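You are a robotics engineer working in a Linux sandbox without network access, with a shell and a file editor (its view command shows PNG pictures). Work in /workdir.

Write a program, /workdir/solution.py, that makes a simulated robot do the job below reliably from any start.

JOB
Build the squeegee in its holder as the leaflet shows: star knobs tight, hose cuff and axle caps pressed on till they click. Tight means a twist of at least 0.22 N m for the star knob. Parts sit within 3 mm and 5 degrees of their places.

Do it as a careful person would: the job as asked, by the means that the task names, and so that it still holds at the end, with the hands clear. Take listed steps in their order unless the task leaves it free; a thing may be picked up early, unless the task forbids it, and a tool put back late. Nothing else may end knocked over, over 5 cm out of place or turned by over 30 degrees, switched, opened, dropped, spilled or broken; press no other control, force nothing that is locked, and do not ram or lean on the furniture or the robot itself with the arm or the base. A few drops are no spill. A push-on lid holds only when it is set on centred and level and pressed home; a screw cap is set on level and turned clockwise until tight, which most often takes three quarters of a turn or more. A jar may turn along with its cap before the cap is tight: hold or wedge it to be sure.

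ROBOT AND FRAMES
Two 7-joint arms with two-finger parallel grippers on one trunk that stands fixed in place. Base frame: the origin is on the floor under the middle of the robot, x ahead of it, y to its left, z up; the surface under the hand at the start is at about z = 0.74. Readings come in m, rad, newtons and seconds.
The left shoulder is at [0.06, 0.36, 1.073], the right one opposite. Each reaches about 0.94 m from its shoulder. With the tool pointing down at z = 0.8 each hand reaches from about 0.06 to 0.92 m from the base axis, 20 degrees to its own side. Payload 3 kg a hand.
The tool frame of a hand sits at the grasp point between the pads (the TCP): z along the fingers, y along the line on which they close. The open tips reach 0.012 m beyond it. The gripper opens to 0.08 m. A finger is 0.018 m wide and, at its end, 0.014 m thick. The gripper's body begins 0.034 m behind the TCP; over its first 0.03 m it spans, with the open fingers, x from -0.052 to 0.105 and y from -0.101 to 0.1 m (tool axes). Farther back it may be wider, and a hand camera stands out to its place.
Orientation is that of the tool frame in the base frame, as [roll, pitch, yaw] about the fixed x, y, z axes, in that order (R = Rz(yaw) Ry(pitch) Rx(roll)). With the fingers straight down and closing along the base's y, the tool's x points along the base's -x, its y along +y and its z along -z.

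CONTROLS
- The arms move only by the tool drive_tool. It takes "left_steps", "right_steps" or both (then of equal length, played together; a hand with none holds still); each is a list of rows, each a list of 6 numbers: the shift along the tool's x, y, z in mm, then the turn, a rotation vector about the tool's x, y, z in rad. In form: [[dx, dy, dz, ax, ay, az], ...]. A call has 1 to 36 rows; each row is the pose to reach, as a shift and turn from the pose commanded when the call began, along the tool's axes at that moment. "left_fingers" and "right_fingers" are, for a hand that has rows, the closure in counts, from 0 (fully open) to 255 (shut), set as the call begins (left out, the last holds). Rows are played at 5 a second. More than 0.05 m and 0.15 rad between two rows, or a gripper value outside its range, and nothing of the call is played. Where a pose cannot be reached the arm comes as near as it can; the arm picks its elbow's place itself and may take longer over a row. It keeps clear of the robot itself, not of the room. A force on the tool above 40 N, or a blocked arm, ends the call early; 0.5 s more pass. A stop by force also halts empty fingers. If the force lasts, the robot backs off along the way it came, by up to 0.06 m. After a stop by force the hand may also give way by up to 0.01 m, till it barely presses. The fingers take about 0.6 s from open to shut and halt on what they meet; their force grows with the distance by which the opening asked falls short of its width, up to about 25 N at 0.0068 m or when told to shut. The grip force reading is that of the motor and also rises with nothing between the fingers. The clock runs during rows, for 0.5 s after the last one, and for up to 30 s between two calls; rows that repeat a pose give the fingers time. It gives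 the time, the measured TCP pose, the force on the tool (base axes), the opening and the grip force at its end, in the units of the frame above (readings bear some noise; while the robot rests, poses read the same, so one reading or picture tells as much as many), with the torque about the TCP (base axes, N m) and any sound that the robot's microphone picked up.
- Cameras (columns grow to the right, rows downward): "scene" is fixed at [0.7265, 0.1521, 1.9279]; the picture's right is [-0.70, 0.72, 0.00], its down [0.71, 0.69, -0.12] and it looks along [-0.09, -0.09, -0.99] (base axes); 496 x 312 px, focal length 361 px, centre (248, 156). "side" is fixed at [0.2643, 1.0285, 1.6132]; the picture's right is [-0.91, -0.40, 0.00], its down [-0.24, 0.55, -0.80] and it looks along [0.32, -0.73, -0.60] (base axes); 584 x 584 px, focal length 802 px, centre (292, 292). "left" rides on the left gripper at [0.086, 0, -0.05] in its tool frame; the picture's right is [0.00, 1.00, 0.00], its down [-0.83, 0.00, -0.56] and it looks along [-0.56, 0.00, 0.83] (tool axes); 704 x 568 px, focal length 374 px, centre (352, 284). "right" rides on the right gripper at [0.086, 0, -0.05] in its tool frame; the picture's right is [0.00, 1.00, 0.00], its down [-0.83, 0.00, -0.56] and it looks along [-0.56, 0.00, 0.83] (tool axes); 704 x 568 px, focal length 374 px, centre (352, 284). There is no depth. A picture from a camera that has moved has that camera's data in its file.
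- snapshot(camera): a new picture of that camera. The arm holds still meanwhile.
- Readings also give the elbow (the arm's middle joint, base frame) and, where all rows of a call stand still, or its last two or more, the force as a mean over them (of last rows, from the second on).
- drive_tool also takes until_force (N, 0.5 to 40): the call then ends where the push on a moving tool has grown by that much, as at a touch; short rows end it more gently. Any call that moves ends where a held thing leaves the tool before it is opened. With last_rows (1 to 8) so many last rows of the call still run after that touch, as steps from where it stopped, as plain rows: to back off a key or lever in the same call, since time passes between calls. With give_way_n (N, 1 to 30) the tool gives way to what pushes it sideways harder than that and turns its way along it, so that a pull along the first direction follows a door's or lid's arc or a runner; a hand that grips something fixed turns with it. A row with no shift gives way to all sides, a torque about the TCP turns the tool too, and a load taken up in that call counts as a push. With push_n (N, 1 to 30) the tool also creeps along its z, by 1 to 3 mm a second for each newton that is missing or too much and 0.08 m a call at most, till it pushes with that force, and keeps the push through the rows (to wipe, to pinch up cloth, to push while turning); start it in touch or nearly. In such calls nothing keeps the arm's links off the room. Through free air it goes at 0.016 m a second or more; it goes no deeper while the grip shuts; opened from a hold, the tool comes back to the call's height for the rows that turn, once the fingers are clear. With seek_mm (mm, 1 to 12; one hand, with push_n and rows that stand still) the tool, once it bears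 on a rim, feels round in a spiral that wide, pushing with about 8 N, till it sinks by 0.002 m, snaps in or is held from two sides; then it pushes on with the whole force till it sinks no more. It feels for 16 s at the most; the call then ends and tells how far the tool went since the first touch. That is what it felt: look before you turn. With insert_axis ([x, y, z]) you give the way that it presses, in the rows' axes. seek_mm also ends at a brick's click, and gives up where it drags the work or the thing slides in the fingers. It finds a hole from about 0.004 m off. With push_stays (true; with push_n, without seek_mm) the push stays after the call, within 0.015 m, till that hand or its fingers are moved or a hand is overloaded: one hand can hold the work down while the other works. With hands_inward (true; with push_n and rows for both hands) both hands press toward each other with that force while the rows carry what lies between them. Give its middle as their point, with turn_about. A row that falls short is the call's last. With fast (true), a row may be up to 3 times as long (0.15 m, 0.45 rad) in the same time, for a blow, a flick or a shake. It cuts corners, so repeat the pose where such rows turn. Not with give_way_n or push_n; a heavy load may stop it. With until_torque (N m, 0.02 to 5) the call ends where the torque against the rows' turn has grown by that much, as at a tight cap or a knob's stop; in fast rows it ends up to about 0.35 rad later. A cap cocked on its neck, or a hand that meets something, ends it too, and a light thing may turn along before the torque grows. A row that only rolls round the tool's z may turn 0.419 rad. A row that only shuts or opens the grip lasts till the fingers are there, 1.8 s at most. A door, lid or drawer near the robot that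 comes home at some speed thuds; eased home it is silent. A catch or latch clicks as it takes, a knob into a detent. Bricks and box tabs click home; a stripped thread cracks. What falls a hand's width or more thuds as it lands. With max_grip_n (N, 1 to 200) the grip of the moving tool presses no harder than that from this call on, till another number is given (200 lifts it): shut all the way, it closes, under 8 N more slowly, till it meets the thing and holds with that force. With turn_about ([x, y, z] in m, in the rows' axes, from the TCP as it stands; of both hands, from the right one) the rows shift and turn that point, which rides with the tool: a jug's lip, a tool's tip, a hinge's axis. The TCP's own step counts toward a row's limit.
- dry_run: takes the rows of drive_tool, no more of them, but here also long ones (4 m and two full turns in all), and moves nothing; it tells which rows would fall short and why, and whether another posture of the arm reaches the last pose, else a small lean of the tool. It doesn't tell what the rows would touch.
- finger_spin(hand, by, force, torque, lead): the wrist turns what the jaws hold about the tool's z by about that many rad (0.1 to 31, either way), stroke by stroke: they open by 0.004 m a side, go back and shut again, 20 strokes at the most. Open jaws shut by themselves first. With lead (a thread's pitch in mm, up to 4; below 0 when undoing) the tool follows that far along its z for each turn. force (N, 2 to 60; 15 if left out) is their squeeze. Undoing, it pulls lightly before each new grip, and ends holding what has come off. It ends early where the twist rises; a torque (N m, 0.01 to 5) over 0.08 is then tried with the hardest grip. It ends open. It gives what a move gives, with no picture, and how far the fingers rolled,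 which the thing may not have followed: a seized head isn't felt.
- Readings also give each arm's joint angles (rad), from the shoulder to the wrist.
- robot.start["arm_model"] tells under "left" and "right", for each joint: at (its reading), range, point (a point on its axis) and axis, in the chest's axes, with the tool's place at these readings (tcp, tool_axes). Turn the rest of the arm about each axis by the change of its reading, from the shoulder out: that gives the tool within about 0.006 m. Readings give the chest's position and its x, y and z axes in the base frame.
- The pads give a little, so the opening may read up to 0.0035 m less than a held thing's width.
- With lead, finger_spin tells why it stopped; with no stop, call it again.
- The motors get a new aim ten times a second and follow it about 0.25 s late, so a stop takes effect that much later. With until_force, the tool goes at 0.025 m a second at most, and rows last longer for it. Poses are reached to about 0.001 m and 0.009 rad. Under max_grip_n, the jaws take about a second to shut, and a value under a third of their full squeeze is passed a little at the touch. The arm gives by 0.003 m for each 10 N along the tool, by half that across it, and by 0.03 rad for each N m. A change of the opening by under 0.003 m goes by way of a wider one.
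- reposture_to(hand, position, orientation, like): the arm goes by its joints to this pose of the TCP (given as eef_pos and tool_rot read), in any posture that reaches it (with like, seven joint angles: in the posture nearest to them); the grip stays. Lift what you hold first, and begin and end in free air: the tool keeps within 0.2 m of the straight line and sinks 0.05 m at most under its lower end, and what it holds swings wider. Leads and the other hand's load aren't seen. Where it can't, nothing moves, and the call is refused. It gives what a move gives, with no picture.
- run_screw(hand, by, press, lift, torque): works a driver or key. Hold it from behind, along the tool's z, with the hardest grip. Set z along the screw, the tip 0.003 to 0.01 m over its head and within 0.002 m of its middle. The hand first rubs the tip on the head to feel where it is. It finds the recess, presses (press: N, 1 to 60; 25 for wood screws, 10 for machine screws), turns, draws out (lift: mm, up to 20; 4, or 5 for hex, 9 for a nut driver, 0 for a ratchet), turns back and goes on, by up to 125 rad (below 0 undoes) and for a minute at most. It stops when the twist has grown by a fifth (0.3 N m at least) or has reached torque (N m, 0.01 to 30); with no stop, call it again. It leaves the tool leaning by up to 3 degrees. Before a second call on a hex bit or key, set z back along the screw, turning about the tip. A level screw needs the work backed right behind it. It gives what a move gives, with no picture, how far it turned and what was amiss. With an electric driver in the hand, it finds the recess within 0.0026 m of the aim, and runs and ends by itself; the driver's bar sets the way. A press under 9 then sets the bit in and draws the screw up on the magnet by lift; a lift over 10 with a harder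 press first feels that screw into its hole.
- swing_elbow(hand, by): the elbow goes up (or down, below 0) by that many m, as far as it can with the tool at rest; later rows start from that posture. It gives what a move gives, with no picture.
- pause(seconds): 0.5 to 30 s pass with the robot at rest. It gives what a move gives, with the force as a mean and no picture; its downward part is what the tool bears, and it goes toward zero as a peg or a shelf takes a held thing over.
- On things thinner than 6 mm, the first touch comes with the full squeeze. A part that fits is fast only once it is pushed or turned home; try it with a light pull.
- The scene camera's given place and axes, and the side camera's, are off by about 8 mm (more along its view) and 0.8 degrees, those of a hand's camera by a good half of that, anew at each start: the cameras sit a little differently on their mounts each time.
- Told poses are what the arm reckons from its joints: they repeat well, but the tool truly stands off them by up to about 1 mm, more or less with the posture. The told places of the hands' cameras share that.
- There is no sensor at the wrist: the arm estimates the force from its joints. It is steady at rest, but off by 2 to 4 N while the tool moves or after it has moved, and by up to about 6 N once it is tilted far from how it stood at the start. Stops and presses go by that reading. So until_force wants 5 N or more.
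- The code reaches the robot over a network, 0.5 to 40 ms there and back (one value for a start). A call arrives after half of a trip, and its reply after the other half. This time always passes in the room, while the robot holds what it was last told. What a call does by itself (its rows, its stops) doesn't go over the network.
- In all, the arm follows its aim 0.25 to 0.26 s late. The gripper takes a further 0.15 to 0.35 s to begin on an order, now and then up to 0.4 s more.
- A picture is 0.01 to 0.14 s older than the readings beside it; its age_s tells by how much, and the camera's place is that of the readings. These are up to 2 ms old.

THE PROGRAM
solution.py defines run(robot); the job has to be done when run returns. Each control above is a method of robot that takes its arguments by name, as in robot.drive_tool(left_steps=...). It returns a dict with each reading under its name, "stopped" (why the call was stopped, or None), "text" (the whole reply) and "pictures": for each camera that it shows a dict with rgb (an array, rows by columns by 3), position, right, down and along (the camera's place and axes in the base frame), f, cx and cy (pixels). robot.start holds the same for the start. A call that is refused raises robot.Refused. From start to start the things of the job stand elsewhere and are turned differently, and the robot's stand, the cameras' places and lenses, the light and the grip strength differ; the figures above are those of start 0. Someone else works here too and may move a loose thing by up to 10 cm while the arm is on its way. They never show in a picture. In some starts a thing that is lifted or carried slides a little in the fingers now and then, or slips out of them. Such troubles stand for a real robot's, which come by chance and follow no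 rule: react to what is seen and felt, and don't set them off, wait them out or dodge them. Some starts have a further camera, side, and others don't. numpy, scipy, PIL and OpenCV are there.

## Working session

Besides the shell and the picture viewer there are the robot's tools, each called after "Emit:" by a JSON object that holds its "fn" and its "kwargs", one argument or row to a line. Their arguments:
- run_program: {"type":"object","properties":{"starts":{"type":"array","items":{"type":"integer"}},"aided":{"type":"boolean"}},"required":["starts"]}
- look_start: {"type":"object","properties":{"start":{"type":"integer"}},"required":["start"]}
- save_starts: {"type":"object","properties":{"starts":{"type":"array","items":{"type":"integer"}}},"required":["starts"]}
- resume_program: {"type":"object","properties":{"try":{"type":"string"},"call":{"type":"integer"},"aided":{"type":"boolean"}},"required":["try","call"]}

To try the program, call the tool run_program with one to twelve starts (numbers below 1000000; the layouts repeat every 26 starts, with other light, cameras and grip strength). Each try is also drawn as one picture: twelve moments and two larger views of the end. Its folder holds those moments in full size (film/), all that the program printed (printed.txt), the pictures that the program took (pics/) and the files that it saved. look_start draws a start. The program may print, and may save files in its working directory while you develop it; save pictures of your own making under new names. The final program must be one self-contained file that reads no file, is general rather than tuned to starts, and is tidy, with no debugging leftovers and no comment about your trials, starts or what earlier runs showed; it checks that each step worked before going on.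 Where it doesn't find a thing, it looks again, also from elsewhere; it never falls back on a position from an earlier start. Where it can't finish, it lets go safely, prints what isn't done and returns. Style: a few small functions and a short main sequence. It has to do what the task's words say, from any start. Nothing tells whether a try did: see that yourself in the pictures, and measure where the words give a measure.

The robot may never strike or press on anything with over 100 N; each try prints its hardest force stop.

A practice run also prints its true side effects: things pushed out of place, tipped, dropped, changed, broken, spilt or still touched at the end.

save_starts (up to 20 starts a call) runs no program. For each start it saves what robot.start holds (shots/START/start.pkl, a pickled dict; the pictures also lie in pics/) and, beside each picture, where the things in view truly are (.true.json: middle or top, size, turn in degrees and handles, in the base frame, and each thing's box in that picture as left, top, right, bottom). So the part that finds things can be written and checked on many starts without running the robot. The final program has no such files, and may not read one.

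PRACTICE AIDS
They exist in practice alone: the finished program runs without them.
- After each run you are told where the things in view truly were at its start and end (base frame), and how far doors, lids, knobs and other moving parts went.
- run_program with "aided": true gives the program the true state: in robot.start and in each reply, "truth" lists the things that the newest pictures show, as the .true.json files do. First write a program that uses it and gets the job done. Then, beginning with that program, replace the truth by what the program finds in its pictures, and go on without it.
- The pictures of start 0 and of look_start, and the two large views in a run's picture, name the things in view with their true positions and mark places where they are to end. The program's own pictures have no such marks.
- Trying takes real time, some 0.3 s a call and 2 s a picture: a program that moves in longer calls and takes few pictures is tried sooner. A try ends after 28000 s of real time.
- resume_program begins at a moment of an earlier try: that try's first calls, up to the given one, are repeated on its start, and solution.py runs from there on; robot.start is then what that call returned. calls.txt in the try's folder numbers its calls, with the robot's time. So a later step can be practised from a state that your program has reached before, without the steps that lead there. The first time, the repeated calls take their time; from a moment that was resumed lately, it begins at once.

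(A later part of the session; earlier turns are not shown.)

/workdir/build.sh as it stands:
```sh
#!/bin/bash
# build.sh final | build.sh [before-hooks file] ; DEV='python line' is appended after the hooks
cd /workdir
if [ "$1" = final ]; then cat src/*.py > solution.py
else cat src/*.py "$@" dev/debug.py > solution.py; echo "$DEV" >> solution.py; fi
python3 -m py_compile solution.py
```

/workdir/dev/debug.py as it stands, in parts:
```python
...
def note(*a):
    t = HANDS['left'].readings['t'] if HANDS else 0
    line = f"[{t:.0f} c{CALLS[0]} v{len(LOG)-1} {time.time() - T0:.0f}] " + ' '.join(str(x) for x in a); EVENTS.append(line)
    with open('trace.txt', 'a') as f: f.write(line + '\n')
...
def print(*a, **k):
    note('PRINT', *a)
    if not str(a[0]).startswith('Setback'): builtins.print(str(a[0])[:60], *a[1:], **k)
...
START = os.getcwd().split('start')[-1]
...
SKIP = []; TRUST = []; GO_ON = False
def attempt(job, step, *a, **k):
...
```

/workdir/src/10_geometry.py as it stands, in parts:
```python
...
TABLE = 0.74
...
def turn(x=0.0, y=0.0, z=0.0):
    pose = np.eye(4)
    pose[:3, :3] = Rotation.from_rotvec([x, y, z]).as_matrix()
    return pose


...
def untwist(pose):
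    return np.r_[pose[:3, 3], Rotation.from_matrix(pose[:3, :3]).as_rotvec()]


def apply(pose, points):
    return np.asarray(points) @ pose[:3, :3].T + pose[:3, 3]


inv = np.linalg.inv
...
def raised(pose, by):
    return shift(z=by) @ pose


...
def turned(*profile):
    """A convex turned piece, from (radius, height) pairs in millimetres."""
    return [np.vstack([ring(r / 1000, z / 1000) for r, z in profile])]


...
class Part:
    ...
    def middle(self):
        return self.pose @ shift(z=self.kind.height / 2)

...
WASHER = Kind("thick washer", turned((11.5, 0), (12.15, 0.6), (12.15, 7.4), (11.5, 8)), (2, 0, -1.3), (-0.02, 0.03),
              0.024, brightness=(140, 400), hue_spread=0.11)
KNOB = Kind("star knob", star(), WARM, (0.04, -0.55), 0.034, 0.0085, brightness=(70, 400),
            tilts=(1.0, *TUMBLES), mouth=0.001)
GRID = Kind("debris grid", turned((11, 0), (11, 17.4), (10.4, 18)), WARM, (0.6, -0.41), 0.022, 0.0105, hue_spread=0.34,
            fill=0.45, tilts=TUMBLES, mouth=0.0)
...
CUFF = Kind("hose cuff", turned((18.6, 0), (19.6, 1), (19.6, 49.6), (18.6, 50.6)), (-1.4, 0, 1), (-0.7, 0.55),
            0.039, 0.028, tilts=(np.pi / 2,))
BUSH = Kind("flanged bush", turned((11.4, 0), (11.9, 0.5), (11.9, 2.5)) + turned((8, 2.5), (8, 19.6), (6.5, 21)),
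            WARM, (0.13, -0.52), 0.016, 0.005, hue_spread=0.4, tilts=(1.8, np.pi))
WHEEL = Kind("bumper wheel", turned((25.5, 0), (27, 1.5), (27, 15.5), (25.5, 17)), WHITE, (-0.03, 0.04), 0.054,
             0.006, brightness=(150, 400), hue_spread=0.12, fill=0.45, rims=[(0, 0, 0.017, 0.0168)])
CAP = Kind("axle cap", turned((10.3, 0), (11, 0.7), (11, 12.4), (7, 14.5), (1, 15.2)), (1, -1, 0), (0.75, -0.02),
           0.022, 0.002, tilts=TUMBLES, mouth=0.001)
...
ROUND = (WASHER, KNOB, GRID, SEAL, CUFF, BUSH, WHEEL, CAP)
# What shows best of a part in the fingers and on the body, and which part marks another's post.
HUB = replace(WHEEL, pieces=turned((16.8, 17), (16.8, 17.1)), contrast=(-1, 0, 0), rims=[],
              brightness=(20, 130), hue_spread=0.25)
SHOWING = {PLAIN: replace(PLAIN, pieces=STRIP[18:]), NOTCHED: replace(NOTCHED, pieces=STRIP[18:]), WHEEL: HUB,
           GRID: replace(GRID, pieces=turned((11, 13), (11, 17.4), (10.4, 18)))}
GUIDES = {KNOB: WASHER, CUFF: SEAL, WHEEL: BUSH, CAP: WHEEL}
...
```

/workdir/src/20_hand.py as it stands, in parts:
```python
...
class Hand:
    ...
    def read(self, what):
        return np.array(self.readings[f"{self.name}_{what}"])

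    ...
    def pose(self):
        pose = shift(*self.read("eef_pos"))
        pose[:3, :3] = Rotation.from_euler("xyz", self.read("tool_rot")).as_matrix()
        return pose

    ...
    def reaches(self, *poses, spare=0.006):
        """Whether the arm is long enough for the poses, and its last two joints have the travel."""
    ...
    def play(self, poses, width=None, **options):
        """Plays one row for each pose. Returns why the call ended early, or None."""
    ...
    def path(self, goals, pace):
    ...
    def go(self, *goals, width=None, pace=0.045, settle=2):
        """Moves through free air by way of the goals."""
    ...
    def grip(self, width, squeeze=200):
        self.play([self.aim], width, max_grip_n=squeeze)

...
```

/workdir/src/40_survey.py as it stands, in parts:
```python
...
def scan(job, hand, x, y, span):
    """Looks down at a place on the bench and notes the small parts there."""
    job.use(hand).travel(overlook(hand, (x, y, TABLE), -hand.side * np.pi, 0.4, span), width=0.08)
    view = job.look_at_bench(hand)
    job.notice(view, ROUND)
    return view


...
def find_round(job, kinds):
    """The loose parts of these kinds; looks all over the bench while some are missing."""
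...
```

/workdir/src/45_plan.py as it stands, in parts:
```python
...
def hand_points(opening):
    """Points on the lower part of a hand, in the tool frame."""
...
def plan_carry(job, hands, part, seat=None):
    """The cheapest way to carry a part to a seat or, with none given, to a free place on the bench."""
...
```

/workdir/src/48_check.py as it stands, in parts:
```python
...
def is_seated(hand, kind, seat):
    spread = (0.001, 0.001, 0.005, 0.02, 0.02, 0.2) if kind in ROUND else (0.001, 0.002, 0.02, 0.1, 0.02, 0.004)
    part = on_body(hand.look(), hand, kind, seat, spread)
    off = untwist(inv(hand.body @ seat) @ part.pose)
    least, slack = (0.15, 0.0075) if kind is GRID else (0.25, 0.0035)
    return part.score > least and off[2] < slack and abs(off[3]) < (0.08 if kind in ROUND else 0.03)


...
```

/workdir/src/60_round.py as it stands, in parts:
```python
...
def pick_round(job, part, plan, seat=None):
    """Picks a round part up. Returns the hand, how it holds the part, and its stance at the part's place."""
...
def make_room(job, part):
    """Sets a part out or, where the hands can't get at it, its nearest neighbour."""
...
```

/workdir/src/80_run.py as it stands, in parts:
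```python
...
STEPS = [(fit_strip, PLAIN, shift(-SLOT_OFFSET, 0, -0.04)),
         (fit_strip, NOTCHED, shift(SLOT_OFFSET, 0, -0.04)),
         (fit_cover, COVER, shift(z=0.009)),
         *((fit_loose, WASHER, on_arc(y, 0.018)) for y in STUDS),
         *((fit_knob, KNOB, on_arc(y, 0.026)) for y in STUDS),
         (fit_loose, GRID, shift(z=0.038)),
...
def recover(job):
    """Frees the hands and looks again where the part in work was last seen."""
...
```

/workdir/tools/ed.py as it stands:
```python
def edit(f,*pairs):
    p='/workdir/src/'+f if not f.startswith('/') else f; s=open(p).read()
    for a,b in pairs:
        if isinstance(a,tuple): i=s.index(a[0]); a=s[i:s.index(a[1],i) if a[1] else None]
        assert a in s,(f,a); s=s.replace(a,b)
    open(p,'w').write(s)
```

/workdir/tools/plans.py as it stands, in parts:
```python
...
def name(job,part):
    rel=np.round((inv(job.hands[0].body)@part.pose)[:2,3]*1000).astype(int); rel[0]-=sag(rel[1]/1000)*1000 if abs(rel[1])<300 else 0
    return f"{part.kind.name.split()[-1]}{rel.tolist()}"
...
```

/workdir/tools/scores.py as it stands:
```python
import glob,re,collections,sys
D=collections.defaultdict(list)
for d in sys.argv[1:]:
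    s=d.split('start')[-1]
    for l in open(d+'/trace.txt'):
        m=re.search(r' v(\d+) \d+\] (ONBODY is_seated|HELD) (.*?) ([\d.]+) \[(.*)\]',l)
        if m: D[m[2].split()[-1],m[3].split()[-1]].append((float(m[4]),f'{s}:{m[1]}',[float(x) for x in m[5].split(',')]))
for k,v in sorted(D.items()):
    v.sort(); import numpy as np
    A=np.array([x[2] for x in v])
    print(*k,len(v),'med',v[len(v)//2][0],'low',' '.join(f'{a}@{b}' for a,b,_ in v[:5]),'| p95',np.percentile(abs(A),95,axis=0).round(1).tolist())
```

```bash
cd /workdir && python3 - <<'E'
import sys; sys.path.insert(0,'tools')
from ed import edit
edit('10_geometry.py',("turned((11, 13), (11, 17.4), (10.4, 18))","turned((11.3, 9), (11.3, 17.4), (10.6, 18))"),
("turned((16.8, 17), (16.8, 17.1))","turned((16.9, 18), (16.9, 18.1))"))
edit('48_check.py',("""    least, slack = (0.15, 0.0075) if kind is GRID else (0.25, 0.0035)
    return part.score > least and off[2] < slack and""","""    slack = 0.006 if kind is GRID else 0.0035
    return part.score > 0.25 and off[2] < slack and"""))
E
cat > dev/x2.py <<'E'
def topple(job):
    todo = [p.pose[:2, 3] for k in (CUFF, KNOB, GRID, BUSH, CAP) for p in job.loose if p.kind is k]
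    for xy in todo:
        try:
            part = min(job.loose, key=lambda p: np.linalg.norm(p.pose[:2, 3] - xy))
            if np.linalg.norm(part.pose[:2, 3] - xy) > .01 or part.fallen: continue
            hand, held, stance = pick_round(job, part, plan_carry(job, job.hands, part))
            up = raised(hand.aim, 0.035)
            up = next(p for p in [up @ turn(y=-a) for a in (1.0, 0.9, 0.8, 0.7, 0.6, 0.5, 0.4, 0.3)] + [up @ turn(y=0.6), up] if hand.reaches(p) and apply(p, hand_points(0.04))[:, 2].min() > TABLE + .012)
            hand.go(raised(hand.aim, 0.05), up)
            hand.grip(hand.width + 0.012); hand.source = None
            hand.go(raised(hand.aim, 0.03), settle=6, width=0.08)
            note('DROPPED', part.kind.name, xy); scan(job, hand, *xy, 0.28)
        except Setback as s:
            print('Setback', s)
            with suppress(Setback): recover(job)
def stand(job):
    for _ in range(14):
        fallen = [p for p in find_round(job, ROUND) if p.fallen]
        note('FALLEN', [(p.kind.name.split()[-1], round(float(p.tilt), 1), *np.round(p.middle[:2, 3] * 1000).astype(int).tolist(), round(float(p.score), 2)) for p in fallen], len(job.loose))
        if not fallen: return
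        make_room(job, fallen[0])
_build = build
def build(job):
    if int(START) not in (5, 10, 15): return _build(job)
    rest = STEPS[3:]; STEPS[3:] = []; _build(job); STEPS.extend(rest)
    topple(job); attempt(job, stand); SKIP.extend([KNOB, WASHER, WHEEL][:1]); _build(job)
_screw_down = screw_down
def screw_down(hand, axis, stroke):
    r = _screw_down(hand, axis, stroke)
    if int(START) in (84, 54, 59) and not globals().get('DONE'):
        globals()['DONE'] = True
        def tell(tag): note('TORQUE', tag, 'yaw %.3f' % untwist(hand.pose @ inv(base))[5], 'T', hand.read('ft_torque').tolist(), 'F', hand.read('ft_force').tolist())
        base = hand.aim
        hand.play([hand.aim] * 4); tell('after')
        hand.play([hand.aim] * 5, 0.045); tell('open'); t0 = hand.read('ft_torque')[2]
        hand.play([axis @ turn(z=0.3) @ inv(axis) @ base] * 1 if False else hand.path([axis @ turn(z=0.3) @ inv(axis) @ base], 0.02) + [axis @ turn(z=0.3) @ inv(axis) @ base] * 3); tell('back')
        hand.play([hand.aim] * 6, 0); tell('shut')
        for a in np.arange(0.27, -0.5, -0.03):
            hand.play([axis @ turn(z=a) @ inv(axis) @ base] * 3); tell('%.2f' % a)
            if abs(hand.read('ft_torque')[2] - t0) > 0.9: break
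        hand.play([hand.aim] * 5, 0.045); tell('open'); hand.play([hand.aim] * 5, 0)
    return r
E
DEV="$(cat dev/x2.py)" ./build.sh
```

```text
(no output)
```

Emit:
{"fn": "run_program", "kwargs": {
  "starts": [81,60,63,66,51,84,54,59,69,5,10,15]
}}

```text
start 81: the program ran to its end; ended at 1701 s after 782 calls; force stops 1, the hardest at 40 N; side effects: none; picture: runs/026_start81/film.png
truly, at the start (base frame, m): notched rubber strip middle [0.657, 0.1, 0.764], turned -90.0 degrees; plain rubber strip middle [0.612, 0.1, 0.764], turned -90.0 degrees; clamp cover middle [0.736, 0.115, 0.744], turned -90.0 degrees; thick washer middle [0.565, 0.209, 0.744], turned 2.0 degrees; thick washer middle [0.728, 0.344, 0.744], turned 105.0 degrees; thick washer middle [0.616, -0.223, 0.744], turned -87.0 degrees; thick washer middle [0.565, 0.023, 0.744], turned 123.0 degrees; flanged bush middle [0.639, 0.404, 0.75], turned -17.0 degrees; bumper wheel middle [0.636, 0.475, 0.748], turned 63.0 degrees; flanged bush middle [0.917, -0.152, 0.75], turned -53.0 degrees; bumper wheel middle [0.738, -0.157, 0.748], turned 79.0 degrees; neck seal middle [0.755, 0.494, 0.744], turned 173.0 degrees; debris grid middle [0.675, -0.272, 0.749], turned 45.0 degrees; star knob middle [0.834, 0.427, 0.753], turned 42.0 degrees; star knob middle [0.618, 0.342, 0.753], turned 58.0 degrees; star knob middle [0.658, -0.141, 0.753], turned 110.0 degrees
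truly, at the end (base frame, m): notched rubber strip middle [0.839, 0.102, 0.776], turned -90.0 degrees; plain rubber strip middle [0.796, 0.1, 0.776], turned -90.0 degrees; clamp cover middle [0.817, 0.1, 0.805], turned -90.0 degrees; thick washer middle [0.808, 0.16, 0.814], turned -1.0 degrees; thick washer middle [0.821, 0.235, 0.814], turned 88.0 degrees; thick washer middle [0.82, -0.036, 0.814], turned -73.0 degrees; thick washer middle [0.807, 0.04, 0.814], turned 122.0 degrees; flanged bush middle [0.841, 0.305, 0.802], turned 13.0 degrees; bumper wheel middle [0.841, 0.305, 0.803], turned 93.0 degrees; flanged bush middle [0.841, -0.105, 0.802], turned -101.0 degrees; bumper wheel middle [0.84, -0.105, 0.803], turned 20.0 degrees; neck seal middle [0.805, 0.1, 0.814], turned 137.0 degrees; debris grid middle [0.805, 0.1, 0.839], turned 67.0 degrees; star knob middle [0.82, 0.235, 0.831], turned 26.0 degrees; star knob middle [0.808, 0.16, 0.831], turned 22.0 degrees; star knob middle [0.808, 0.04, 0.831], turned 120.0 degrees
The squeegee is built.
real s 3394 cpu 93

start 60: the program ran to its end; ended at 1742 s after 764 calls; force stops 0; side effects: none; picture: runs/026_start60/film.png
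truly, at the start (base frame, m): notched rubber strip middle [0.657, -0.05, 0.764], turned -90.0 degrees; plain rubber strip middle [0.603, -0.059, 0.764], turned -93.0 degrees; clamp cover middle [0.72, -0.05, 0.744], turned -90.0 degrees; thick washer middle [0.831, 0.163, 0.744], turned 10.0 degrees; thick washer middle [0.755, 0.2, 0.744], turned -72.0 degrees; thick washer middle [0.592, -0.362, 0.744], turned 88.0 degrees; thick washer middle [0.827, -0.522, 0.744], turned 89.0 degrees; flanged bush middle [0.595, 0.199, 0.75], turned -64.0 degrees; bumper wheel middle [0.847, 0.342, 0.748], turned 179.0 degrees; flanged bush middle [0.913, -0.354, 0.75], turned 101.0 degrees; bumper wheel middle [0.661, -0.295, 0.748], turned 57.0 degrees; neck seal middle [0.911, 0.142, 0.744], turned -5.0 degrees; debris grid middle [0.735, -0.273, 0.749], turned -172.0 degrees; star knob middle [0.74, 0.256, 0.753], turned -106.0 degrees; star knob middle [0.663, 0.196, 0.753], turned -9.0 degrees; star knob middle [0.835, -0.46, 0.753], turned 138.0 degrees
truly, at the end (base frame, m): notched rubber strip middle [0.84, -0.05, 0.776], turned -90.0 degrees; plain rubber strip middle [0.795, -0.051, 0.776], turned -90.0 degrees; clamp cover middle [0.818, -0.05, 0.805], turned -90.0 degrees; thick washer middle [0.808, 0.01, 0.814], turned 59.0 degrees; thick washer middle [0.82, 0.084, 0.814], turned -7.0 degrees; thick washer middle [0.808, -0.11, 0.814], turned 102.0 degrees; thick washer middle [0.821, -0.186, 0.814], turned 116.0 degrees; flanged bush middle [0.84, 0.155, 0.802], turned -18.0 degrees; bumper wheel middle [0.84, 0.155, 0.803], turned -132.0 degrees; flanged bush middle [0.842, -0.255, 0.802], turned -177.0 degrees; bumper wheel middle [0.842, -0.255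, 0.803], turned 124.0 degrees; neck seal middle [0.805, -0.05, 0.814], turned -23.0 degrees; debris grid middle [0.805, -0.05, 0.839], turned -131.0 degrees; star knob middle [0.82, 0.085, 0.831], turned -128.0 degrees; star knob middle [0.808, 0.01, 0.831], turned -84.0 degrees; star knob middle [0.821, -0.185, 0.831], turned 77.0 degrees
The squeegee is built.
real s 3524 cpu 82

start 63: the program ran to its end; ended at 1611 s after 718 calls; force stops 0; side effects: none; picture: runs/026_start63/film.png
truly, at the start (base frame, m): notched rubber strip middle [0.657, 0.05, 0.764], turned -90.0 degrees; plain rubber strip middle [0.602, 0.059, 0.764], turned -92.0 degrees; clamp cover middle [0.72, 0.05, 0.744], turned -90.0 degrees; thick washer middle [0.839, 0.263, 0.744], turned 72.0 degrees; thick washer middle [0.769, 0.469, 0.744], turned -2.0 degrees; thick washer middle [0.815, -0.18, 0.744], turned -139.0 degrees; thick washer middle [0.668, -0.181, 0.744], turned -109.0 degrees; flanged bush middle [0.72, 0.38, 0.75], turned -144.0 degrees; bumper wheel middle [0.822, 0.407, 0.748], turned -2.0 degrees; flanged bush middle [0.581, -0.248, 0.75], turned 125.0 degrees; bumper wheel middle [0.751, -0.421, 0.748], turned 128.0 degrees; neck seal middle [0.69, 0.46, 0.744], turned -167.0 degrees; debris grid middle [0.633, -0.466, 0.749], turned -69.0 degrees; star knob middle [0.814, 0.317, 0.753], turned 163.0 degrees; star knob middle [0.69, 0.301, 0.753], turned -174.0 degrees; star knob middle [0.893, -0.31, 0.753], turned -86.0 degrees
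truly, at the end (base frame, m): notched rubber strip middle [0.84, 0.052, 0.776], turned -90.0 degrees; plain rubber strip middle [0.796, 0.05, 0.776], turned -90.0 degrees; clamp cover middle [0.818, 0.05, 0.805], turned -90.0 degrees; thick washer middle [0.808, 0.109, 0.814], turned 68.0 degrees; thick washer middle [0.82, 0.184, 0.814], turned -24.0 degrees; thick washer middle [0.809, -0.011, 0.814], turned -172.0 degrees; thick washer middle [0.821, -0.086, 0.814], turned -108.0 degrees; flanged bush middle [0.841, 0.255, 0.802], turned -117.0 degrees; bumper wheel middle [0.84, 0.255, 0.803], turned 37.0 degrees; flanged bush middle [0.842, -0.156, 0.802], turned 81.0 degrees; bumper wheel middle [0.841, -0.155, 0.803], turned 89.0 degrees; neck seal middle [0.805, 0.049, 0.814], turned 153.0 degrees; debris grid middle [0.805, 0.05, 0.839], turned -16.0 degrees; star knob middle [0.82, 0.184, 0.831], turned 128.0 degrees; star knob middle [0.808, 0.109, 0.831], turned 157.0 degrees; star knob middle [0.808, -0.011, 0.831], turned 155.0 degrees
The squeegee is built.
real s 3266 cpu 97

start 66: the program ran to its end; ended at 2011 s after 911 calls; force stops 0; side effects: none; picture: runs/026_start66/film.png
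truly, at the start (base frame, m): notched rubber strip middle [0.655, 0.063, 0.764], turned -90.0 degrees; plain rubber strip middle [0.595, 0.055, 0.764], turned -87.0 degrees; clamp cover middle [0.731, 0.041, 0.744], turned -91.0 degrees; thick washer middle [0.881, 0.316, 0.744], turned 23.0 degrees; thick washer middle [0.765, 0.272, 0.744], turned 125.0 degrees; thick washer middle [0.719, -0.42, 0.744], turned -83.0 degrees; thick washer middle [0.673, -0.353, 0.744], turned -149.0 degrees; flanged bush middle [0.815, 0.312, 0.75], turned 137.0 degrees; bumper wheel middle [0.67, 0.317, 0.748], turned -5.0 degrees; flanged bush middle [0.728, -0.303, 0.75], turned 145.0 degrees; bumper wheel middle [0.875, -0.282, 0.748], turned -70.0 degrees; neck seal middle [0.76, 0.566, 0.744], turned -2.0 degrees; debris grid middle [0.603, -0.355, 0.749], turned -62.0 degrees; star knob middle [0.75, 0.353, 0.753], turned -168.0 degrees; star knob middle [0.731, 0.422, 0.753], turned 86.0 degrees; star knob middle [0.788, -0.283, 0.753], turned 47.0 degrees
truly, at the end (base frame, m): notched rubber strip middle [0.84, 0.049, 0.776], turned -90.0 degrees; plain rubber strip middle [0.796, 0.05, 0.776], turned -90.0 degrees; clamp cover middle [0.817, 0.05, 0.805], turned -90.0 degrees; thick washer middle [0.82, 0.184, 0.814], turned -18.0 degrees; thick washer middle [0.808, 0.109, 0.814], turned 115.0 degrees; thick washer middle [0.82, -0.085, 0.814], turned -63.0 degrees; thick washer middle [0.807, -0.01, 0.814], turned -105.0 degrees; flanged bush middle [0.84, 0.254, 0.802], turned 176.0 degrees; bumper wheel middle [0.84, 0.254, 0.803], turned 42.0 degrees; flanged bush middle [0.841, -0.155, 0.802], turned 109.0 degrees; bumper wheel middle [0.841, -0.155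, 0.803], turned -117.0 degrees; neck seal middle [0.805, 0.049, 0.814], turned -29.0 degrees; debris grid middle [0.805, 0.049, 0.839], turned 26.0 degrees; star knob middle [0.808, 0.11, 0.831], turned 132.0 degrees; star knob middle [0.82, 0.185, 0.831], turned 47.0 degrees; star knob middle [0.821, -0.085, 0.831], turned -6.0 degrees
The squeegee is built.
real s 3962 cpu 102

start 51: the program ran to its end; ended at 1685 s after 749 calls; force stops 0; side effects: none; picture: runs/026_start51/film.png
truly, at the start (base frame, m): notched rubber strip middle [0.657, 0.0, 0.764], turned -90.0 degrees; plain rubber strip middle [0.59, 0.022, 0.764], turned -90.0 degrees; clamp cover middle [0.72, 0.0, 0.744], turned -90.0 degrees; thick washer middle [0.857, 0.246, 0.744], turned 34.0 degrees; thick washer middle [0.62, 0.242, 0.744], turned -126.0 degrees; thick washer middle [0.633, -0.457, 0.744], turned -81.0 degrees; thick washer middle [0.809, -0.22, 0.744], turned 62.0 degrees; flanged bush middle [0.804, 0.434, 0.75], turned -172.0 degrees; bumper wheel middle [0.654, 0.336, 0.748], turned 139.0 degrees; flanged bush middle [0.844, -0.378, 0.75], turned -23.0 degrees; bumper wheel middle [0.868, -0.295, 0.748], turned -115.0 degrees; neck seal middle [0.864, 0.335, 0.744], turned -93.0 degrees; debris grid middle [0.724, -0.411, 0.749], turned -132.0 degrees; star knob middle [0.707, 0.213, 0.753], turned 144.0 degrees; star knob middle [0.77, 0.232, 0.753], turned 79.0 degrees; star knob middle [0.861, -0.085, 0.753], turned 147.0 degrees
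truly, at the end (base frame, m): notched rubber strip middle [0.839, 0.001, 0.776], turned -90.0 degrees; plain rubber strip middle [0.796, -0.001, 0.776], turned -90.0 degrees; clamp cover middle [0.817, -0.001, 0.805], turned -90.0 degrees; thick washer middle [0.82, 0.134, 0.814], turned 91.0 degrees; thick washer middle [0.807, 0.06, 0.814], turned -125.0 degrees; thick washer middle [0.821, -0.135, 0.814], turned -57.0 degrees; thick washer middle [0.808, -0.061, 0.814], turned 4.0 degrees; flanged bush middle [0.84, 0.205, 0.802], turned -146.0 degrees; bumper wheel middle [0.84, 0.205, 0.803], turned -176.0 degrees; flanged bush middle [0.841, -0.205, 0.802], turned -49.0 degrees; bumper wheel middle [0.841, -0.205, 0.803], turned -133.0 degrees; neck seal middle [0.805, 0.0, 0.814], turned -123.0 degrees; debris grid middle [0.805, 0.0, 0.839], turned -97.0 degrees; star knob middle [0.82, 0.135, 0.831], turned 128.0 degrees; star knob middle [0.808, 0.06, 0.831], turned 3.0 degrees; star knob middle [0.821, -0.135, 0.831], turned 102.0 degrees
The squeegee is built.
real s 3453 cpu 79

start 84: the program ran to its end; ended at 1510 s after 679 calls; force stops 0; side effects: none; picture: runs/026_start84/film.png
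truly, at the start (base frame, m): notched rubber strip middle [0.657, -0.05, 0.764], turned -90.0 degrees; plain rubber strip middle [0.595, -0.013, 0.764], turned -87.0 degrees; clamp cover middle [0.738, -0.1, 0.744], turned -87.0 degrees; thick washer middle [0.873, 0.298, 0.744], turned 22.0 degrees; thick washer middle [0.691, 0.285, 0.744], turned 141.0 degrees; thick washer middle [0.696, -0.309, 0.744], turned -10.0 degrees; thick washer middle [0.889, -0.3, 0.744], turned -24.0 degrees; flanged bush middle [0.668, 0.399, 0.75], turned -179.0 degrees; bumper wheel middle [0.809, 0.216, 0.748], turned 153.0 degrees; flanged bush middle [0.599, -0.241, 0.75], turned -167.0 degrees; bumper wheel middle [0.84, -0.428, 0.748], turned 111.0 degrees; neck seal middle [0.606, 0.411, 0.744], turned 139.0 degrees; debris grid middle [0.645, -0.259, 0.749], turned -139.0 degrees; star knob middle [0.828, 0.396, 0.753], turned -174.0 degrees; star knob middle [0.692, 0.223, 0.753], turned -19.0 degrees; star knob middle [0.662, -0.403, 0.753], turned 35.0 degrees
truly, at the end (base frame, m): notched rubber strip middle [0.84, -0.05, 0.776], turned -90.0 degrees; plain rubber strip middle [0.795, -0.051, 0.776], turned -90.0 degrees; clamp cover middle [0.817, -0.05, 0.805], turned -90.0 degrees; thick washer middle [0.821, 0.086, 0.814], turned 3.0 degrees; thick washer middle [0.808, 0.011, 0.814], turned 118.0 degrees; thick washer middle [0.82, -0.185, 0.814], turned -5.0 degrees; thick washer middle [0.808, -0.109, 0.814], turned -70.0 degrees; flanged bush middle [0.84, 0.155, 0.802], turned -151.0 degrees; bumper wheel middle [0.84, 0.155, 0.803], turned -145.0 degrees; flanged bush middle [0.841, -0.255, 0.802], turned 146.0 degrees; bumper wheel middle [0.84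, -0.254, 0.803], turned 70.0 degrees; neck seal middle [0.805, -0.05, 0.814], turned 101.0 degrees; debris grid middle [0.805, -0.05, 0.839], turned -120.0 degrees; star knob middle [0.821, 0.085, 0.831], turned 139.0 degrees; star knob middle [0.808, 0.01, 0.831], turned -93.0 degrees; star knob middle [0.821, -0.185, 0.831], turned -22.0 degrees
The squeegee is built.
real s 3436 cpu 66

start 54: the program ran to its end; ended at 1559 s after 711 calls; force stops 0; side effects: none; picture: runs/026_start54/film.png
truly, at the start (base frame, m): notched rubber strip middle [0.657, 0.05, 0.764], turned -90.0 degrees; plain rubber strip middle [0.602, 0.009, 0.764], turned -89.0 degrees; clamp cover middle [0.732, 0.05, 0.744], turned -89.0 degrees; thick washer middle [0.701, 0.452, 0.744], turned 97.0 degrees; thick washer middle [0.699, 0.299, 0.744], turned -159.0 degrees; thick washer middle [0.753, -0.154, 0.744], turned -166.0 degrees; thick washer middle [0.808, -0.173, 0.744], turned 161.0 degrees; flanged bush middle [0.68, 0.369, 0.75], turned -52.0 degrees; bumper wheel middle [0.863, 0.296, 0.748], turned 87.0 degrees; flanged bush middle [0.812, -0.469, 0.75], turned -88.0 degrees; bumper wheel middle [0.638, -0.324, 0.748], turned 83.0 degrees; neck seal middle [0.671, 0.517, 0.744], turned 124.0 degrees; debris grid middle [0.856, -0.302, 0.749], turned 169.0 degrees; star knob middle [0.783, 0.385, 0.753], turned -180.0 degrees; star knob middle [0.614, 0.29, 0.753], turned 18.0 degrees; star knob middle [0.766, -0.23, 0.753], turned -34.0 degrees
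truly, at the end (base frame, m): notched rubber strip middle [0.839, 0.051, 0.776], turned -90.0 degrees; plain rubber strip middle [0.795, 0.051, 0.776], turned -90.0 degrees; clamp cover middle [0.817, 0.05, 0.805], turned -90.0 degrees; thick washer middle [0.82, 0.185, 0.814], turned 64.0 degrees; thick washer middle [0.807, 0.11, 0.814], turned -171.0 degrees; thick washer middle [0.808, -0.01, 0.814], turned -155.0 degrees; thick washer middle [0.82, -0.085, 0.814], turned 99.0 degrees; flanged bush middle [0.841, 0.255, 0.802], turned -18.0 degrees; bumper wheel middle [0.841, 0.255, 0.803], turned 94.0 degrees; flanged bush middle [0.841, -0.156, 0.802], turned -114.0 degrees; bumper wheel middle [0.841, -0.156, 0.803], turned 30.0 degrees; neck seal middle [0.804, 0.05, 0.814], turned 84.0 degrees; debris grid middle [0.805, 0.05, 0.839], turned -177.0 degrees; star knob middle [0.82, 0.185, 0.831], turned 113.0 degrees; star knob middle [0.808, 0.11, 0.831], turned -16.0 degrees; star knob middle [0.808, -0.01, 0.831], turned -90.0 degrees
The squeegee is built.
real s 3473 cpu 86

start 59: the program ran to its end; ended at 1628 s after 738 calls; force stops 0; side effects: none; picture: runs/026_start59/film.png
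truly, at the start (base frame, m): notched rubber strip middle [0.657, 0.0, 0.764], turned -90.0 degrees; plain rubber strip middle [0.603, 0.0, 0.764], turned -91.0 degrees; clamp cover middle [0.72, 0.0, 0.744], turned -90.0 degrees; thick washer middle [0.662, 0.407, 0.744], turned -56.0 degrees; thick washer middle [0.743, 0.229, 0.744], turned -98.0 degrees; thick washer middle [0.723, -0.207, 0.744], turned -110.0 degrees; thick washer middle [0.684, -0.416, 0.744], turned 73.0 degrees; flanged bush middle [0.695, 0.501, 0.75], turned 145.0 degrees; bumper wheel middle [0.737, 0.29, 0.748], turned 170.0 degrees; flanged bush middle [0.59, -0.24, 0.75], turned -2.0 degrees; bumper wheel middle [0.645, -0.55, 0.748], turned 162.0 degrees; neck seal middle [0.844, 0.27, 0.744], turned 53.0 degrees; debris grid middle [0.824, -0.223, 0.749], turned 90.0 degrees; star knob middle [0.781, 0.403, 0.753], turned 110.0 degrees; star knob middle [0.599, 0.462, 0.753], turned -95.0 degrees; star knob middle [0.898, -0.257, 0.753], turned -88.0 degrees
truly, at the end (base frame, m): notched rubber strip middle [0.84, 0.001, 0.776], turned -90.0 degrees; plain rubber strip middle [0.796, 0.001, 0.776], turned -90.0 degrees; clamp cover middle [0.817, 0.0, 0.805], turned -90.0 degrees; thick washer middle [0.82, 0.135, 0.814], turned -85.0 degrees; thick washer middle [0.807, 0.059, 0.814], turned -33.0 degrees; thick washer middle [0.808, -0.061, 0.814], turned -97.0 degrees; thick washer middle [0.821, -0.136, 0.814], turned 87.0 degrees; flanged bush middle [0.84, 0.204, 0.802], turned 165.0 degrees; bumper wheel middle [0.84, 0.204, 0.803], turned -137.0 degrees; flanged bush middle [0.841, -0.205, 0.802], turned -43.0 degrees; bumper wheel middle [0.841, -0.205, 0.803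], turned 135.0 degrees; neck seal middle [0.805, -0.001, 0.814], turned 102.0 degrees; debris grid middle [0.805, 0.0, 0.839], turned 53.0 degrees; star knob middle [0.808, 0.06, 0.831], turned 46.0 degrees; star knob middle [0.82, 0.135, 0.831], turned -162.0 degrees; star knob middle [0.808, -0.06, 0.831], turned -141.0 degrees
The squeegee is built.
real s 3526 cpu 79

start 69: the program ran to its end; ended at 1610 s after 696 calls; force stops 0; side effects: none; picture: runs/026_start69/film.png
truly, at the start (base frame, m): notched rubber strip middle [0.657, 0.15, 0.764], turned -90.0 degrees; plain rubber strip middle [0.612, 0.15, 0.764], turned -90.0 degrees; clamp cover middle [0.74, 0.144, 0.744], turned -87.0 degrees; thick washer middle [0.787, 0.617, 0.744], turned 29.0 degrees; thick washer middle [0.568, 0.233, 0.744], turned -173.0 degrees; thick washer middle [0.639, -0.074, 0.744], turned -54.0 degrees; thick washer middle [0.804, -0.09, 0.744], turned 173.0 degrees; flanged bush middle [0.649, 0.373, 0.75], turned -85.0 degrees; bumper wheel middle [0.892, 0.287, 0.748], turned 20.0 degrees; flanged bush middle [0.873, -0.265, 0.75], turned 38.0 degrees; bumper wheel middle [0.831, -0.164, 0.748], turned -52.0 degrees; neck seal middle [0.648, 0.539, 0.744], turned 64.0 degrees; debris grid middle [0.608, -0.235, 0.749], turned -93.0 degrees; star knob middle [0.704, 0.395, 0.753], turned -20.0 degrees; star knob middle [0.72, 0.472, 0.753], turned 175.0 degrees; star knob middle [0.755, -0.289, 0.753], turned 42.0 degrees
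truly, at the end (base frame, m): notched rubber strip middle [0.84, 0.149, 0.776], turned -90.0 degrees; plain rubber strip middle [0.796, 0.15, 0.776], turned -90.0 degrees; clamp cover middle [0.817, 0.149, 0.805], turned -90.0 degrees; thick washer middle [0.82, 0.284, 0.814], turned 4.0 degrees; thick washer middle [0.808, 0.209, 0.814], turned -173.0 degrees; thick washer middle [0.808, 0.089, 0.814], turned -32.0 degrees; thick washer middle [0.82, 0.015, 0.814], turned 177.0 degrees; flanged bush middle [0.841, 0.355, 0.802], turned -56.0 degrees; bumper wheel middle [0.841, 0.355, 0.803], turned 80.0 degrees; flanged bush middle [0.841, -0.055, 0.802], turned 97.0 degrees; bumper wheel middle [0.841, -0.055, 0.803], turned 8.0 degrees; neck seal middle [0.805, 0.149, 0.814], turned 34.0 degrees; debris grid middle [0.805, 0.149, 0.839], turned -63.0 degrees; star knob middle [0.808, 0.21, 0.831], turned -47.0 degrees; star knob middle [0.82, 0.285, 0.831], turned 134.0 degrees; star knob middle [0.821, 0.015, 0.831], turned -3.0 degrees
The squeegee is built.
real s 3388 cpu 87

start 5: the program ran to its end; ended at 2791 s after 1289 calls; force stops 1, the hardest at 40 N; side effects: wj sq cap0 on the floor; picture: runs/026_start5/film.png
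truly, at the start (base frame, m): notched rubber strip middle [0.65, 0.165, 0.764], turned -90.0 degrees; plain rubber strip middle [0.592, 0.146, 0.764], turned -88.0 degrees; clamp cover middle [0.732, 0.158, 0.744], turned -93.0 degrees; thick washer middle [0.846, 0.58, 0.744], turned 55.0 degrees; thick washer middle [0.717, 0.373, 0.744], turned -4.0 degrees; thick washer middle [0.575, -0.34, 0.744], turned 97.0 degrees; thick washer middle [0.589, -0.27, 0.744], turned -34.0 degrees; flanged bush middle [0.757, 0.523, 0.75], turned 117.0 degrees; bumper wheel middle [0.739, 0.455, 0.748], turned 33.0 degrees; flanged bush middle [0.689, -0.299, 0.75], turned -168.0 degrees; bumper wheel middle [0.691, -0.215, 0.748], turned 121.0 degrees; neck seal middle [0.632, 0.469, 0.744], turned -77.0 degrees; debris grid middle [0.714, -0.065, 0.749], turned -179.0 degrees; star knob middle [0.9, 0.538, 0.753], turned 90.0 degrees; star knob middle [0.664, 0.573, 0.753], turned 1.0 degrees; star knob middle [0.653, -0.089, 0.753], turned 147.0 degrees
truly, at the end (base frame, m): notched rubber strip middle [0.839, 0.15, 0.777], turned -90.0 degrees; plain rubber strip middle [0.796, 0.151, 0.777], turned -90.0 degrees; clamp cover middle [0.818, 0.15, 0.805], turned -90.0 degrees; thick washer middle [0.821, 0.284, 0.814], turned 40.0 degrees; thick washer middle [0.808, 0.209, 0.814], turned -21.0 degrees; thick washer middle [0.82, 0.015, 0.814], turned 127.0 degrees; thick washer middle [0.808, 0.09, 0.814], turned 4.0 degrees; flanged bush middle [0.841, 0.355, 0.802], turned 131.0 degrees; bumper wheel middle [0.841, 0.354, 0.803], turned 69.0 degrees; flanged bush middle [0.841, -0.055, 0.802], turned -143.0 degrees; bumper wheel middle [0.841, -0.055, 0.803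], turned -178.0 degrees; neck seal middle [0.805, 0.15, 0.814], turned -103.0 degrees; debris grid middle [0.805, 0.15, 0.839], turned -55.0 degrees; star knob middle [0.655, 0.101, 0.753], turned 57.0 degrees; star knob middle [0.657, -0.101, 0.753], turned -14.0 degrees; star knob middle [0.637, 0.029, 0.753], turned 32.0 degrees
Not done: axle cap
real s 3403 cpu 476

start 10: the program ran to its end; ended at 1370 s after 621 calls; force stops 0; side effects: none; picture: runs/026_start10/film.png
truly, at the start (base frame, m): notched rubber strip middle [0.657, 0.05, 0.764], turned -90.0 degrees; plain rubber strip middle [0.588, 0.049, 0.764], turned -98.0 degrees; clamp cover middle [0.734, 0.048, 0.744], turned -91.0 degrees; thick washer middle [0.717, 0.559, 0.744], turned 165.0 degrees; thick washer middle [0.615, 0.42, 0.744], turned -21.0 degrees; thick washer middle [0.842, -0.274, 0.744], turned -118.0 degrees; thick washer middle [0.611, -0.399, 0.744], turned -4.0 degrees; flanged bush middle [0.708, 0.361, 0.75], turned -9.0 degrees; bumper wheel middle [0.703, 0.293, 0.748], turned -84.0 degrees; flanged bush middle [0.635, -0.165, 0.75], turned -85.0 degrees; bumper wheel middle [0.703, -0.199, 0.748], turned -91.0 degrees; neck seal middle [0.679, 0.465, 0.744], turned -163.0 degrees; debris grid middle [0.7, -0.364, 0.749], turned -105.0 degrees; star knob middle [0.878, 0.335, 0.753], turned 156.0 degrees; star knob middle [0.599, 0.286, 0.753], turned 18.0 degrees; star knob middle [0.616, -0.258, 0.753], turned 150.0 degrees
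truly, at the end (base frame, m): notched rubber strip middle [0.839, 0.05, 0.777], turned -90.0 degrees; plain rubber strip middle [0.795, 0.051, 0.777], turned -90.0 degrees; clamp cover middle [0.817, 0.05, 0.805], turned -90.0 degrees; thick washer middle [0.821, 0.185, 0.814], turned 135.0 degrees; thick washer middle [0.809, 0.11, 0.814], turned -43.0 degrees; thick washer middle [0.809, -0.01, 0.814], turned -105.0 degrees; thick washer middle [0.821, -0.085, 0.814], turned 19.0 degrees; flanged bush middle [0.677, 0.358, 0.75], turned -10.0 degrees; bumper wheel middle [0.703, 0.293, 0.748], turned -84.0 degrees; flanged bush middle [0.652, -0.222, 0.75], turned 71.0 degrees; bumper wheel middle [0.705, -0.2, 0.748], turned -91.0 degrees; neck seal middle [0.805, 0.049, 0.814], turned 169.0 degrees; debris grid middle [0.805, 0.049, 0.839], turned -77.0 degrees; star knob middle [0.837, 0.322, 0.753], turned 58.0 degrees; star knob middle [0.651, 0.281, 0.753], turned 151.0 degrees; star knob middle [0.666, -0.246, 0.753], turned 55.0 degrees
Not done: flanged bush, flanged bush, bumper wheel, bumper w
real s 1700 cpu 147

start 15: the program ran to its end; ended at 1446 s after 659 calls; force stops 0; side effects: wj sq cap0 on the floor; wj sq bush1 on the floor; picture: runs/026_start15/film.png
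truly, at the start (base frame, m): notched rubber strip middle [0.657, -0.05, 0.764], turned -90.0 degrees; plain rubber strip middle [0.612, -0.05, 0.764], turned -90.0 degrees; clamp cover middle [0.737, -0.03, 0.744], turned -91.0 degrees; thick washer middle [0.617, 0.212, 0.744], turned 110.0 degrees; thick washer middle [0.592, 0.406, 0.744], turned 104.0 degrees; thick washer middle [0.729, -0.313, 0.744], turned 173.0 degrees; thick washer middle [0.734, -0.269, 0.744], turned -113.0 degrees; flanged bush middle [0.672, 0.299, 0.75], turned 53.0 degrees; bumper wheel middle [0.691, 0.22, 0.748], turned -66.0 degrees; flanged bush middle [0.566, -0.159, 0.75], turned 15.0 degrees; bumper wheel middle [0.92, -0.305, 0.748], turned -96.0 degrees; neck seal middle [0.724, 0.387, 0.744], turned 31.0 degrees; debris grid middle [0.614, -0.549, 0.749], turned 79.0 degrees; star knob middle [0.832, 0.247, 0.753], turned 30.0 degrees; star knob middle [0.861, 0.328, 0.753], turned -110.0 degrees; star knob middle [0.668, -0.385, 0.753], turned 106.0 degrees
truly, at the end (base frame, m): notched rubber strip middle [0.839, -0.05, 0.777], turned -90.0 degrees; plain rubber strip middle [0.796, -0.05, 0.777], turned -90.0 degrees; clamp cover middle [0.817, -0.05, 0.805], turned -90.0 degrees; thick washer middle [0.808, 0.009, 0.814], turned 96.0 degrees; thick washer middle [0.821, 0.085, 0.814], turned 76.0 degrees; thick washer middle [0.821, -0.185, 0.814], turned 168.0 degrees; thick washer middle [0.808, -0.11, 0.814], turned -128.0 degrees; flanged bush middle [0.646, 0.302, 0.75], turned 53.0 degrees; bumper wheel middle [0.691, 0.22, 0.748], turned -66.0 degrees; flanged bush middle [0.95, -0.463, 0.01], turned -165.0 degrees; bumper wheel middle [0.92, -0.305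, 0.748], turned -96.0 degrees; neck seal middle [0.805, -0.05, 0.814], turned -5.0 degrees; debris grid middle [0.805, -0.05, 0.839], turned 132.0 degrees; star knob middle [0.83, 0.247, 0.754], turned 47.0 degrees; star knob middle [0.859, 0.328, 0.754], turned -102.0 degrees; star knob middle [0.72, -0.38, 0.753], turned 85.0 degrees
Not done: flanged bush, flanged bush, bumper wheel, bumper w
real s 1846 cpu 164
```

```bash
cd /workdir; for s in 81 60 63 66 51 84 54 59 69; do echo "== $s: $(grep 'PRINT Setback' runs/026_start$s/trace.txt | sed 's/^\[\([0-9]*\) c\([0-9]*\) v\([0-9]*\) [0-9]*\] PRINT Setback: /c\2v\3 /' | cut -c1-90 | tr '\n' ';')"; done; grep -h TORQUE runs/026_start84/trace.txt | cut -d' ' -f5- | cut -c1-90
```

```text
== 81: c81v22 the left hand was stopped: stopped in row 2 (left hand): the force on the tool pass;c99v24 the fingers struck something by the axle cap.;
== 60: c116v26 the body did not go home.;c203v44 the fingers struck something by the thick washer.;
== 63: 
== 66: c47v17 a thick washer is not where it was.;c616v69 the debris grid did not go home.;c646v73 the debris grid did not go home.;c676v77 the debris grid did not go home.;c705v81 the debris grid did not go home.;c735v85 the debris grid did not go home.;
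== 51: 
== 84: 
== 54: c541v54 the right hand was stopped: stopped in row 11 (right hand): the held thing left th;
== 59: c177v41 a thick washer is not where it was.;
== 69: c69v22 the notched rubber strip is not where it was.;c102v29 the left hand was stopped: stopped in row 10 (left hand): the held thing left the ;
TORQUE after yaw 0.005 T [-0.19, -0.07, -0.12] F [-1.2, -0.3, 1.4]
TORQUE open yaw 0.005 T [-0.15, -0.01, -0.06] F [-0.7, 0.2, 1.1]
TORQUE back yaw 0.302 T [-0.31, -0.02, -0.01] F [0.2, 1.2, 1.6]
TORQUE shut yaw 0.301 T [-0.28, -0.04, -0.01] F [-2.0, 1.9, 1.9]
TORQUE 0.27 yaw 0.280 T [-0.3, 0.06, 0.1] F [-0.5, 1.0, 0.9]
TORQUE 0.24 yaw 0.248 T [-0.25, 0.07, 0.11] F [2.0, 1.0, 0.4]
TORQUE 0.21 yaw 0.218 T [-0.28, 0.05, 0.14] F [0.9, 1.2, 0.8]
TORQUE 0.18 yaw 0.190 T [-0.4, -0.13, 0.11] F [1.0, 1.1, 1.1]
TORQUE 0.15 yaw 0.161 T [-0.09, -0.03, 0.14] F [1.7, -0.6, 1.7]
TORQUE 0.12 yaw 0.131 T [-0.11, 0.13, 0.22] F [1.2, -0.4, 1.1]
TORQUE 0.09 yaw 0.098 T [-0.17, 0.08, 0.28] F [1.0, 0.0, 1.4]
TORQUE 0.06 yaw 0.070 T [-0.08, 0.02, 0.17] F [0.2, -0.8, 1.7]
TORQUE 0.03 yaw 0.039 T [0.0, 0.18, 0.18] F [1.2, -1.2, 1.3]
TORQUE 0.00 yaw 0.014 T [-0.13, 0.1, 0.24] F [2.5, 0.6, 1.7]
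TORQUE -0.03 yaw -0.015 T [-0.32, 0.24, 0.24] F [-1.7, 2.9, 4.7]
TORQUE -0.06 yaw -0.047 T [-0.4, 0.3, 0.3] F [0.1, 2.6, 4.5]
TORQUE -0.09 yaw -0.076 T [-0.43, 0.21, 0.27] F [-0.6, 1.7, 3.8]
TORQUE -0.12 yaw -0.105 T [-0.46, 0.06, 0.24] F [1.2, -0.2, 1.1]
TORQUE -0.15 yaw -0.134 T [-0.07, 0.06, 0.24] F [1.7, -1.6, 1.9]
TORQUE -0.18 yaw -0.164 T [0.07, 0.19, 0.27] F [1.6, -1.1, 0.3]
TORQUE -0.21 yaw -0.197 T [-0.25, 0.11, 0.43] F [-2.4, 2.8, 3.4]
TORQUE -0.24 yaw -0.223 T [-0.27, 0.16, 0.29] F [-0.5, 1.1, 0.8]
TORQUE -0.27 yaw -0.255 T [-0.22, 0.18, 0.35] F [0.0, 0.5, 1.6]
TORQUE -0.30 yaw -0.284 T [-0.07, 0.17, 0.43] F [-0.8, 0.5, 3.3]
TORQUE -0.33 yaw -0.316 T [0.26, 0.08, 0.17] F [2.5, -1.7, 0.6]
TORQUE -0.36 yaw -0.344 T [-0.19, -0.05, 0.36] F [0.8, 0.2, 1.7]
TORQUE -0.39 yaw -0.377 T [-0.6, -0.13, 0.24] F [-0.9, 3.7, 2.0]
TORQUE -0.42 yaw -0.409 T [-0.17, 0.33, 0.26] F [-0.9, 1.4, 4.5]
TORQUE -0.45 yaw -0.438 T [-0.37, 0.21, 0.32] F [-1.2, 1.5, 3.0]
TORQUE -0.48 yaw -0.468 T [-0.09, 0.21, 0.16] F [0.8, -1.0, 1.6]
TORQUE open yaw -0.476 T [-0.06, 0.31, 0.1] F [1.8, -0.2, 2.0]
```

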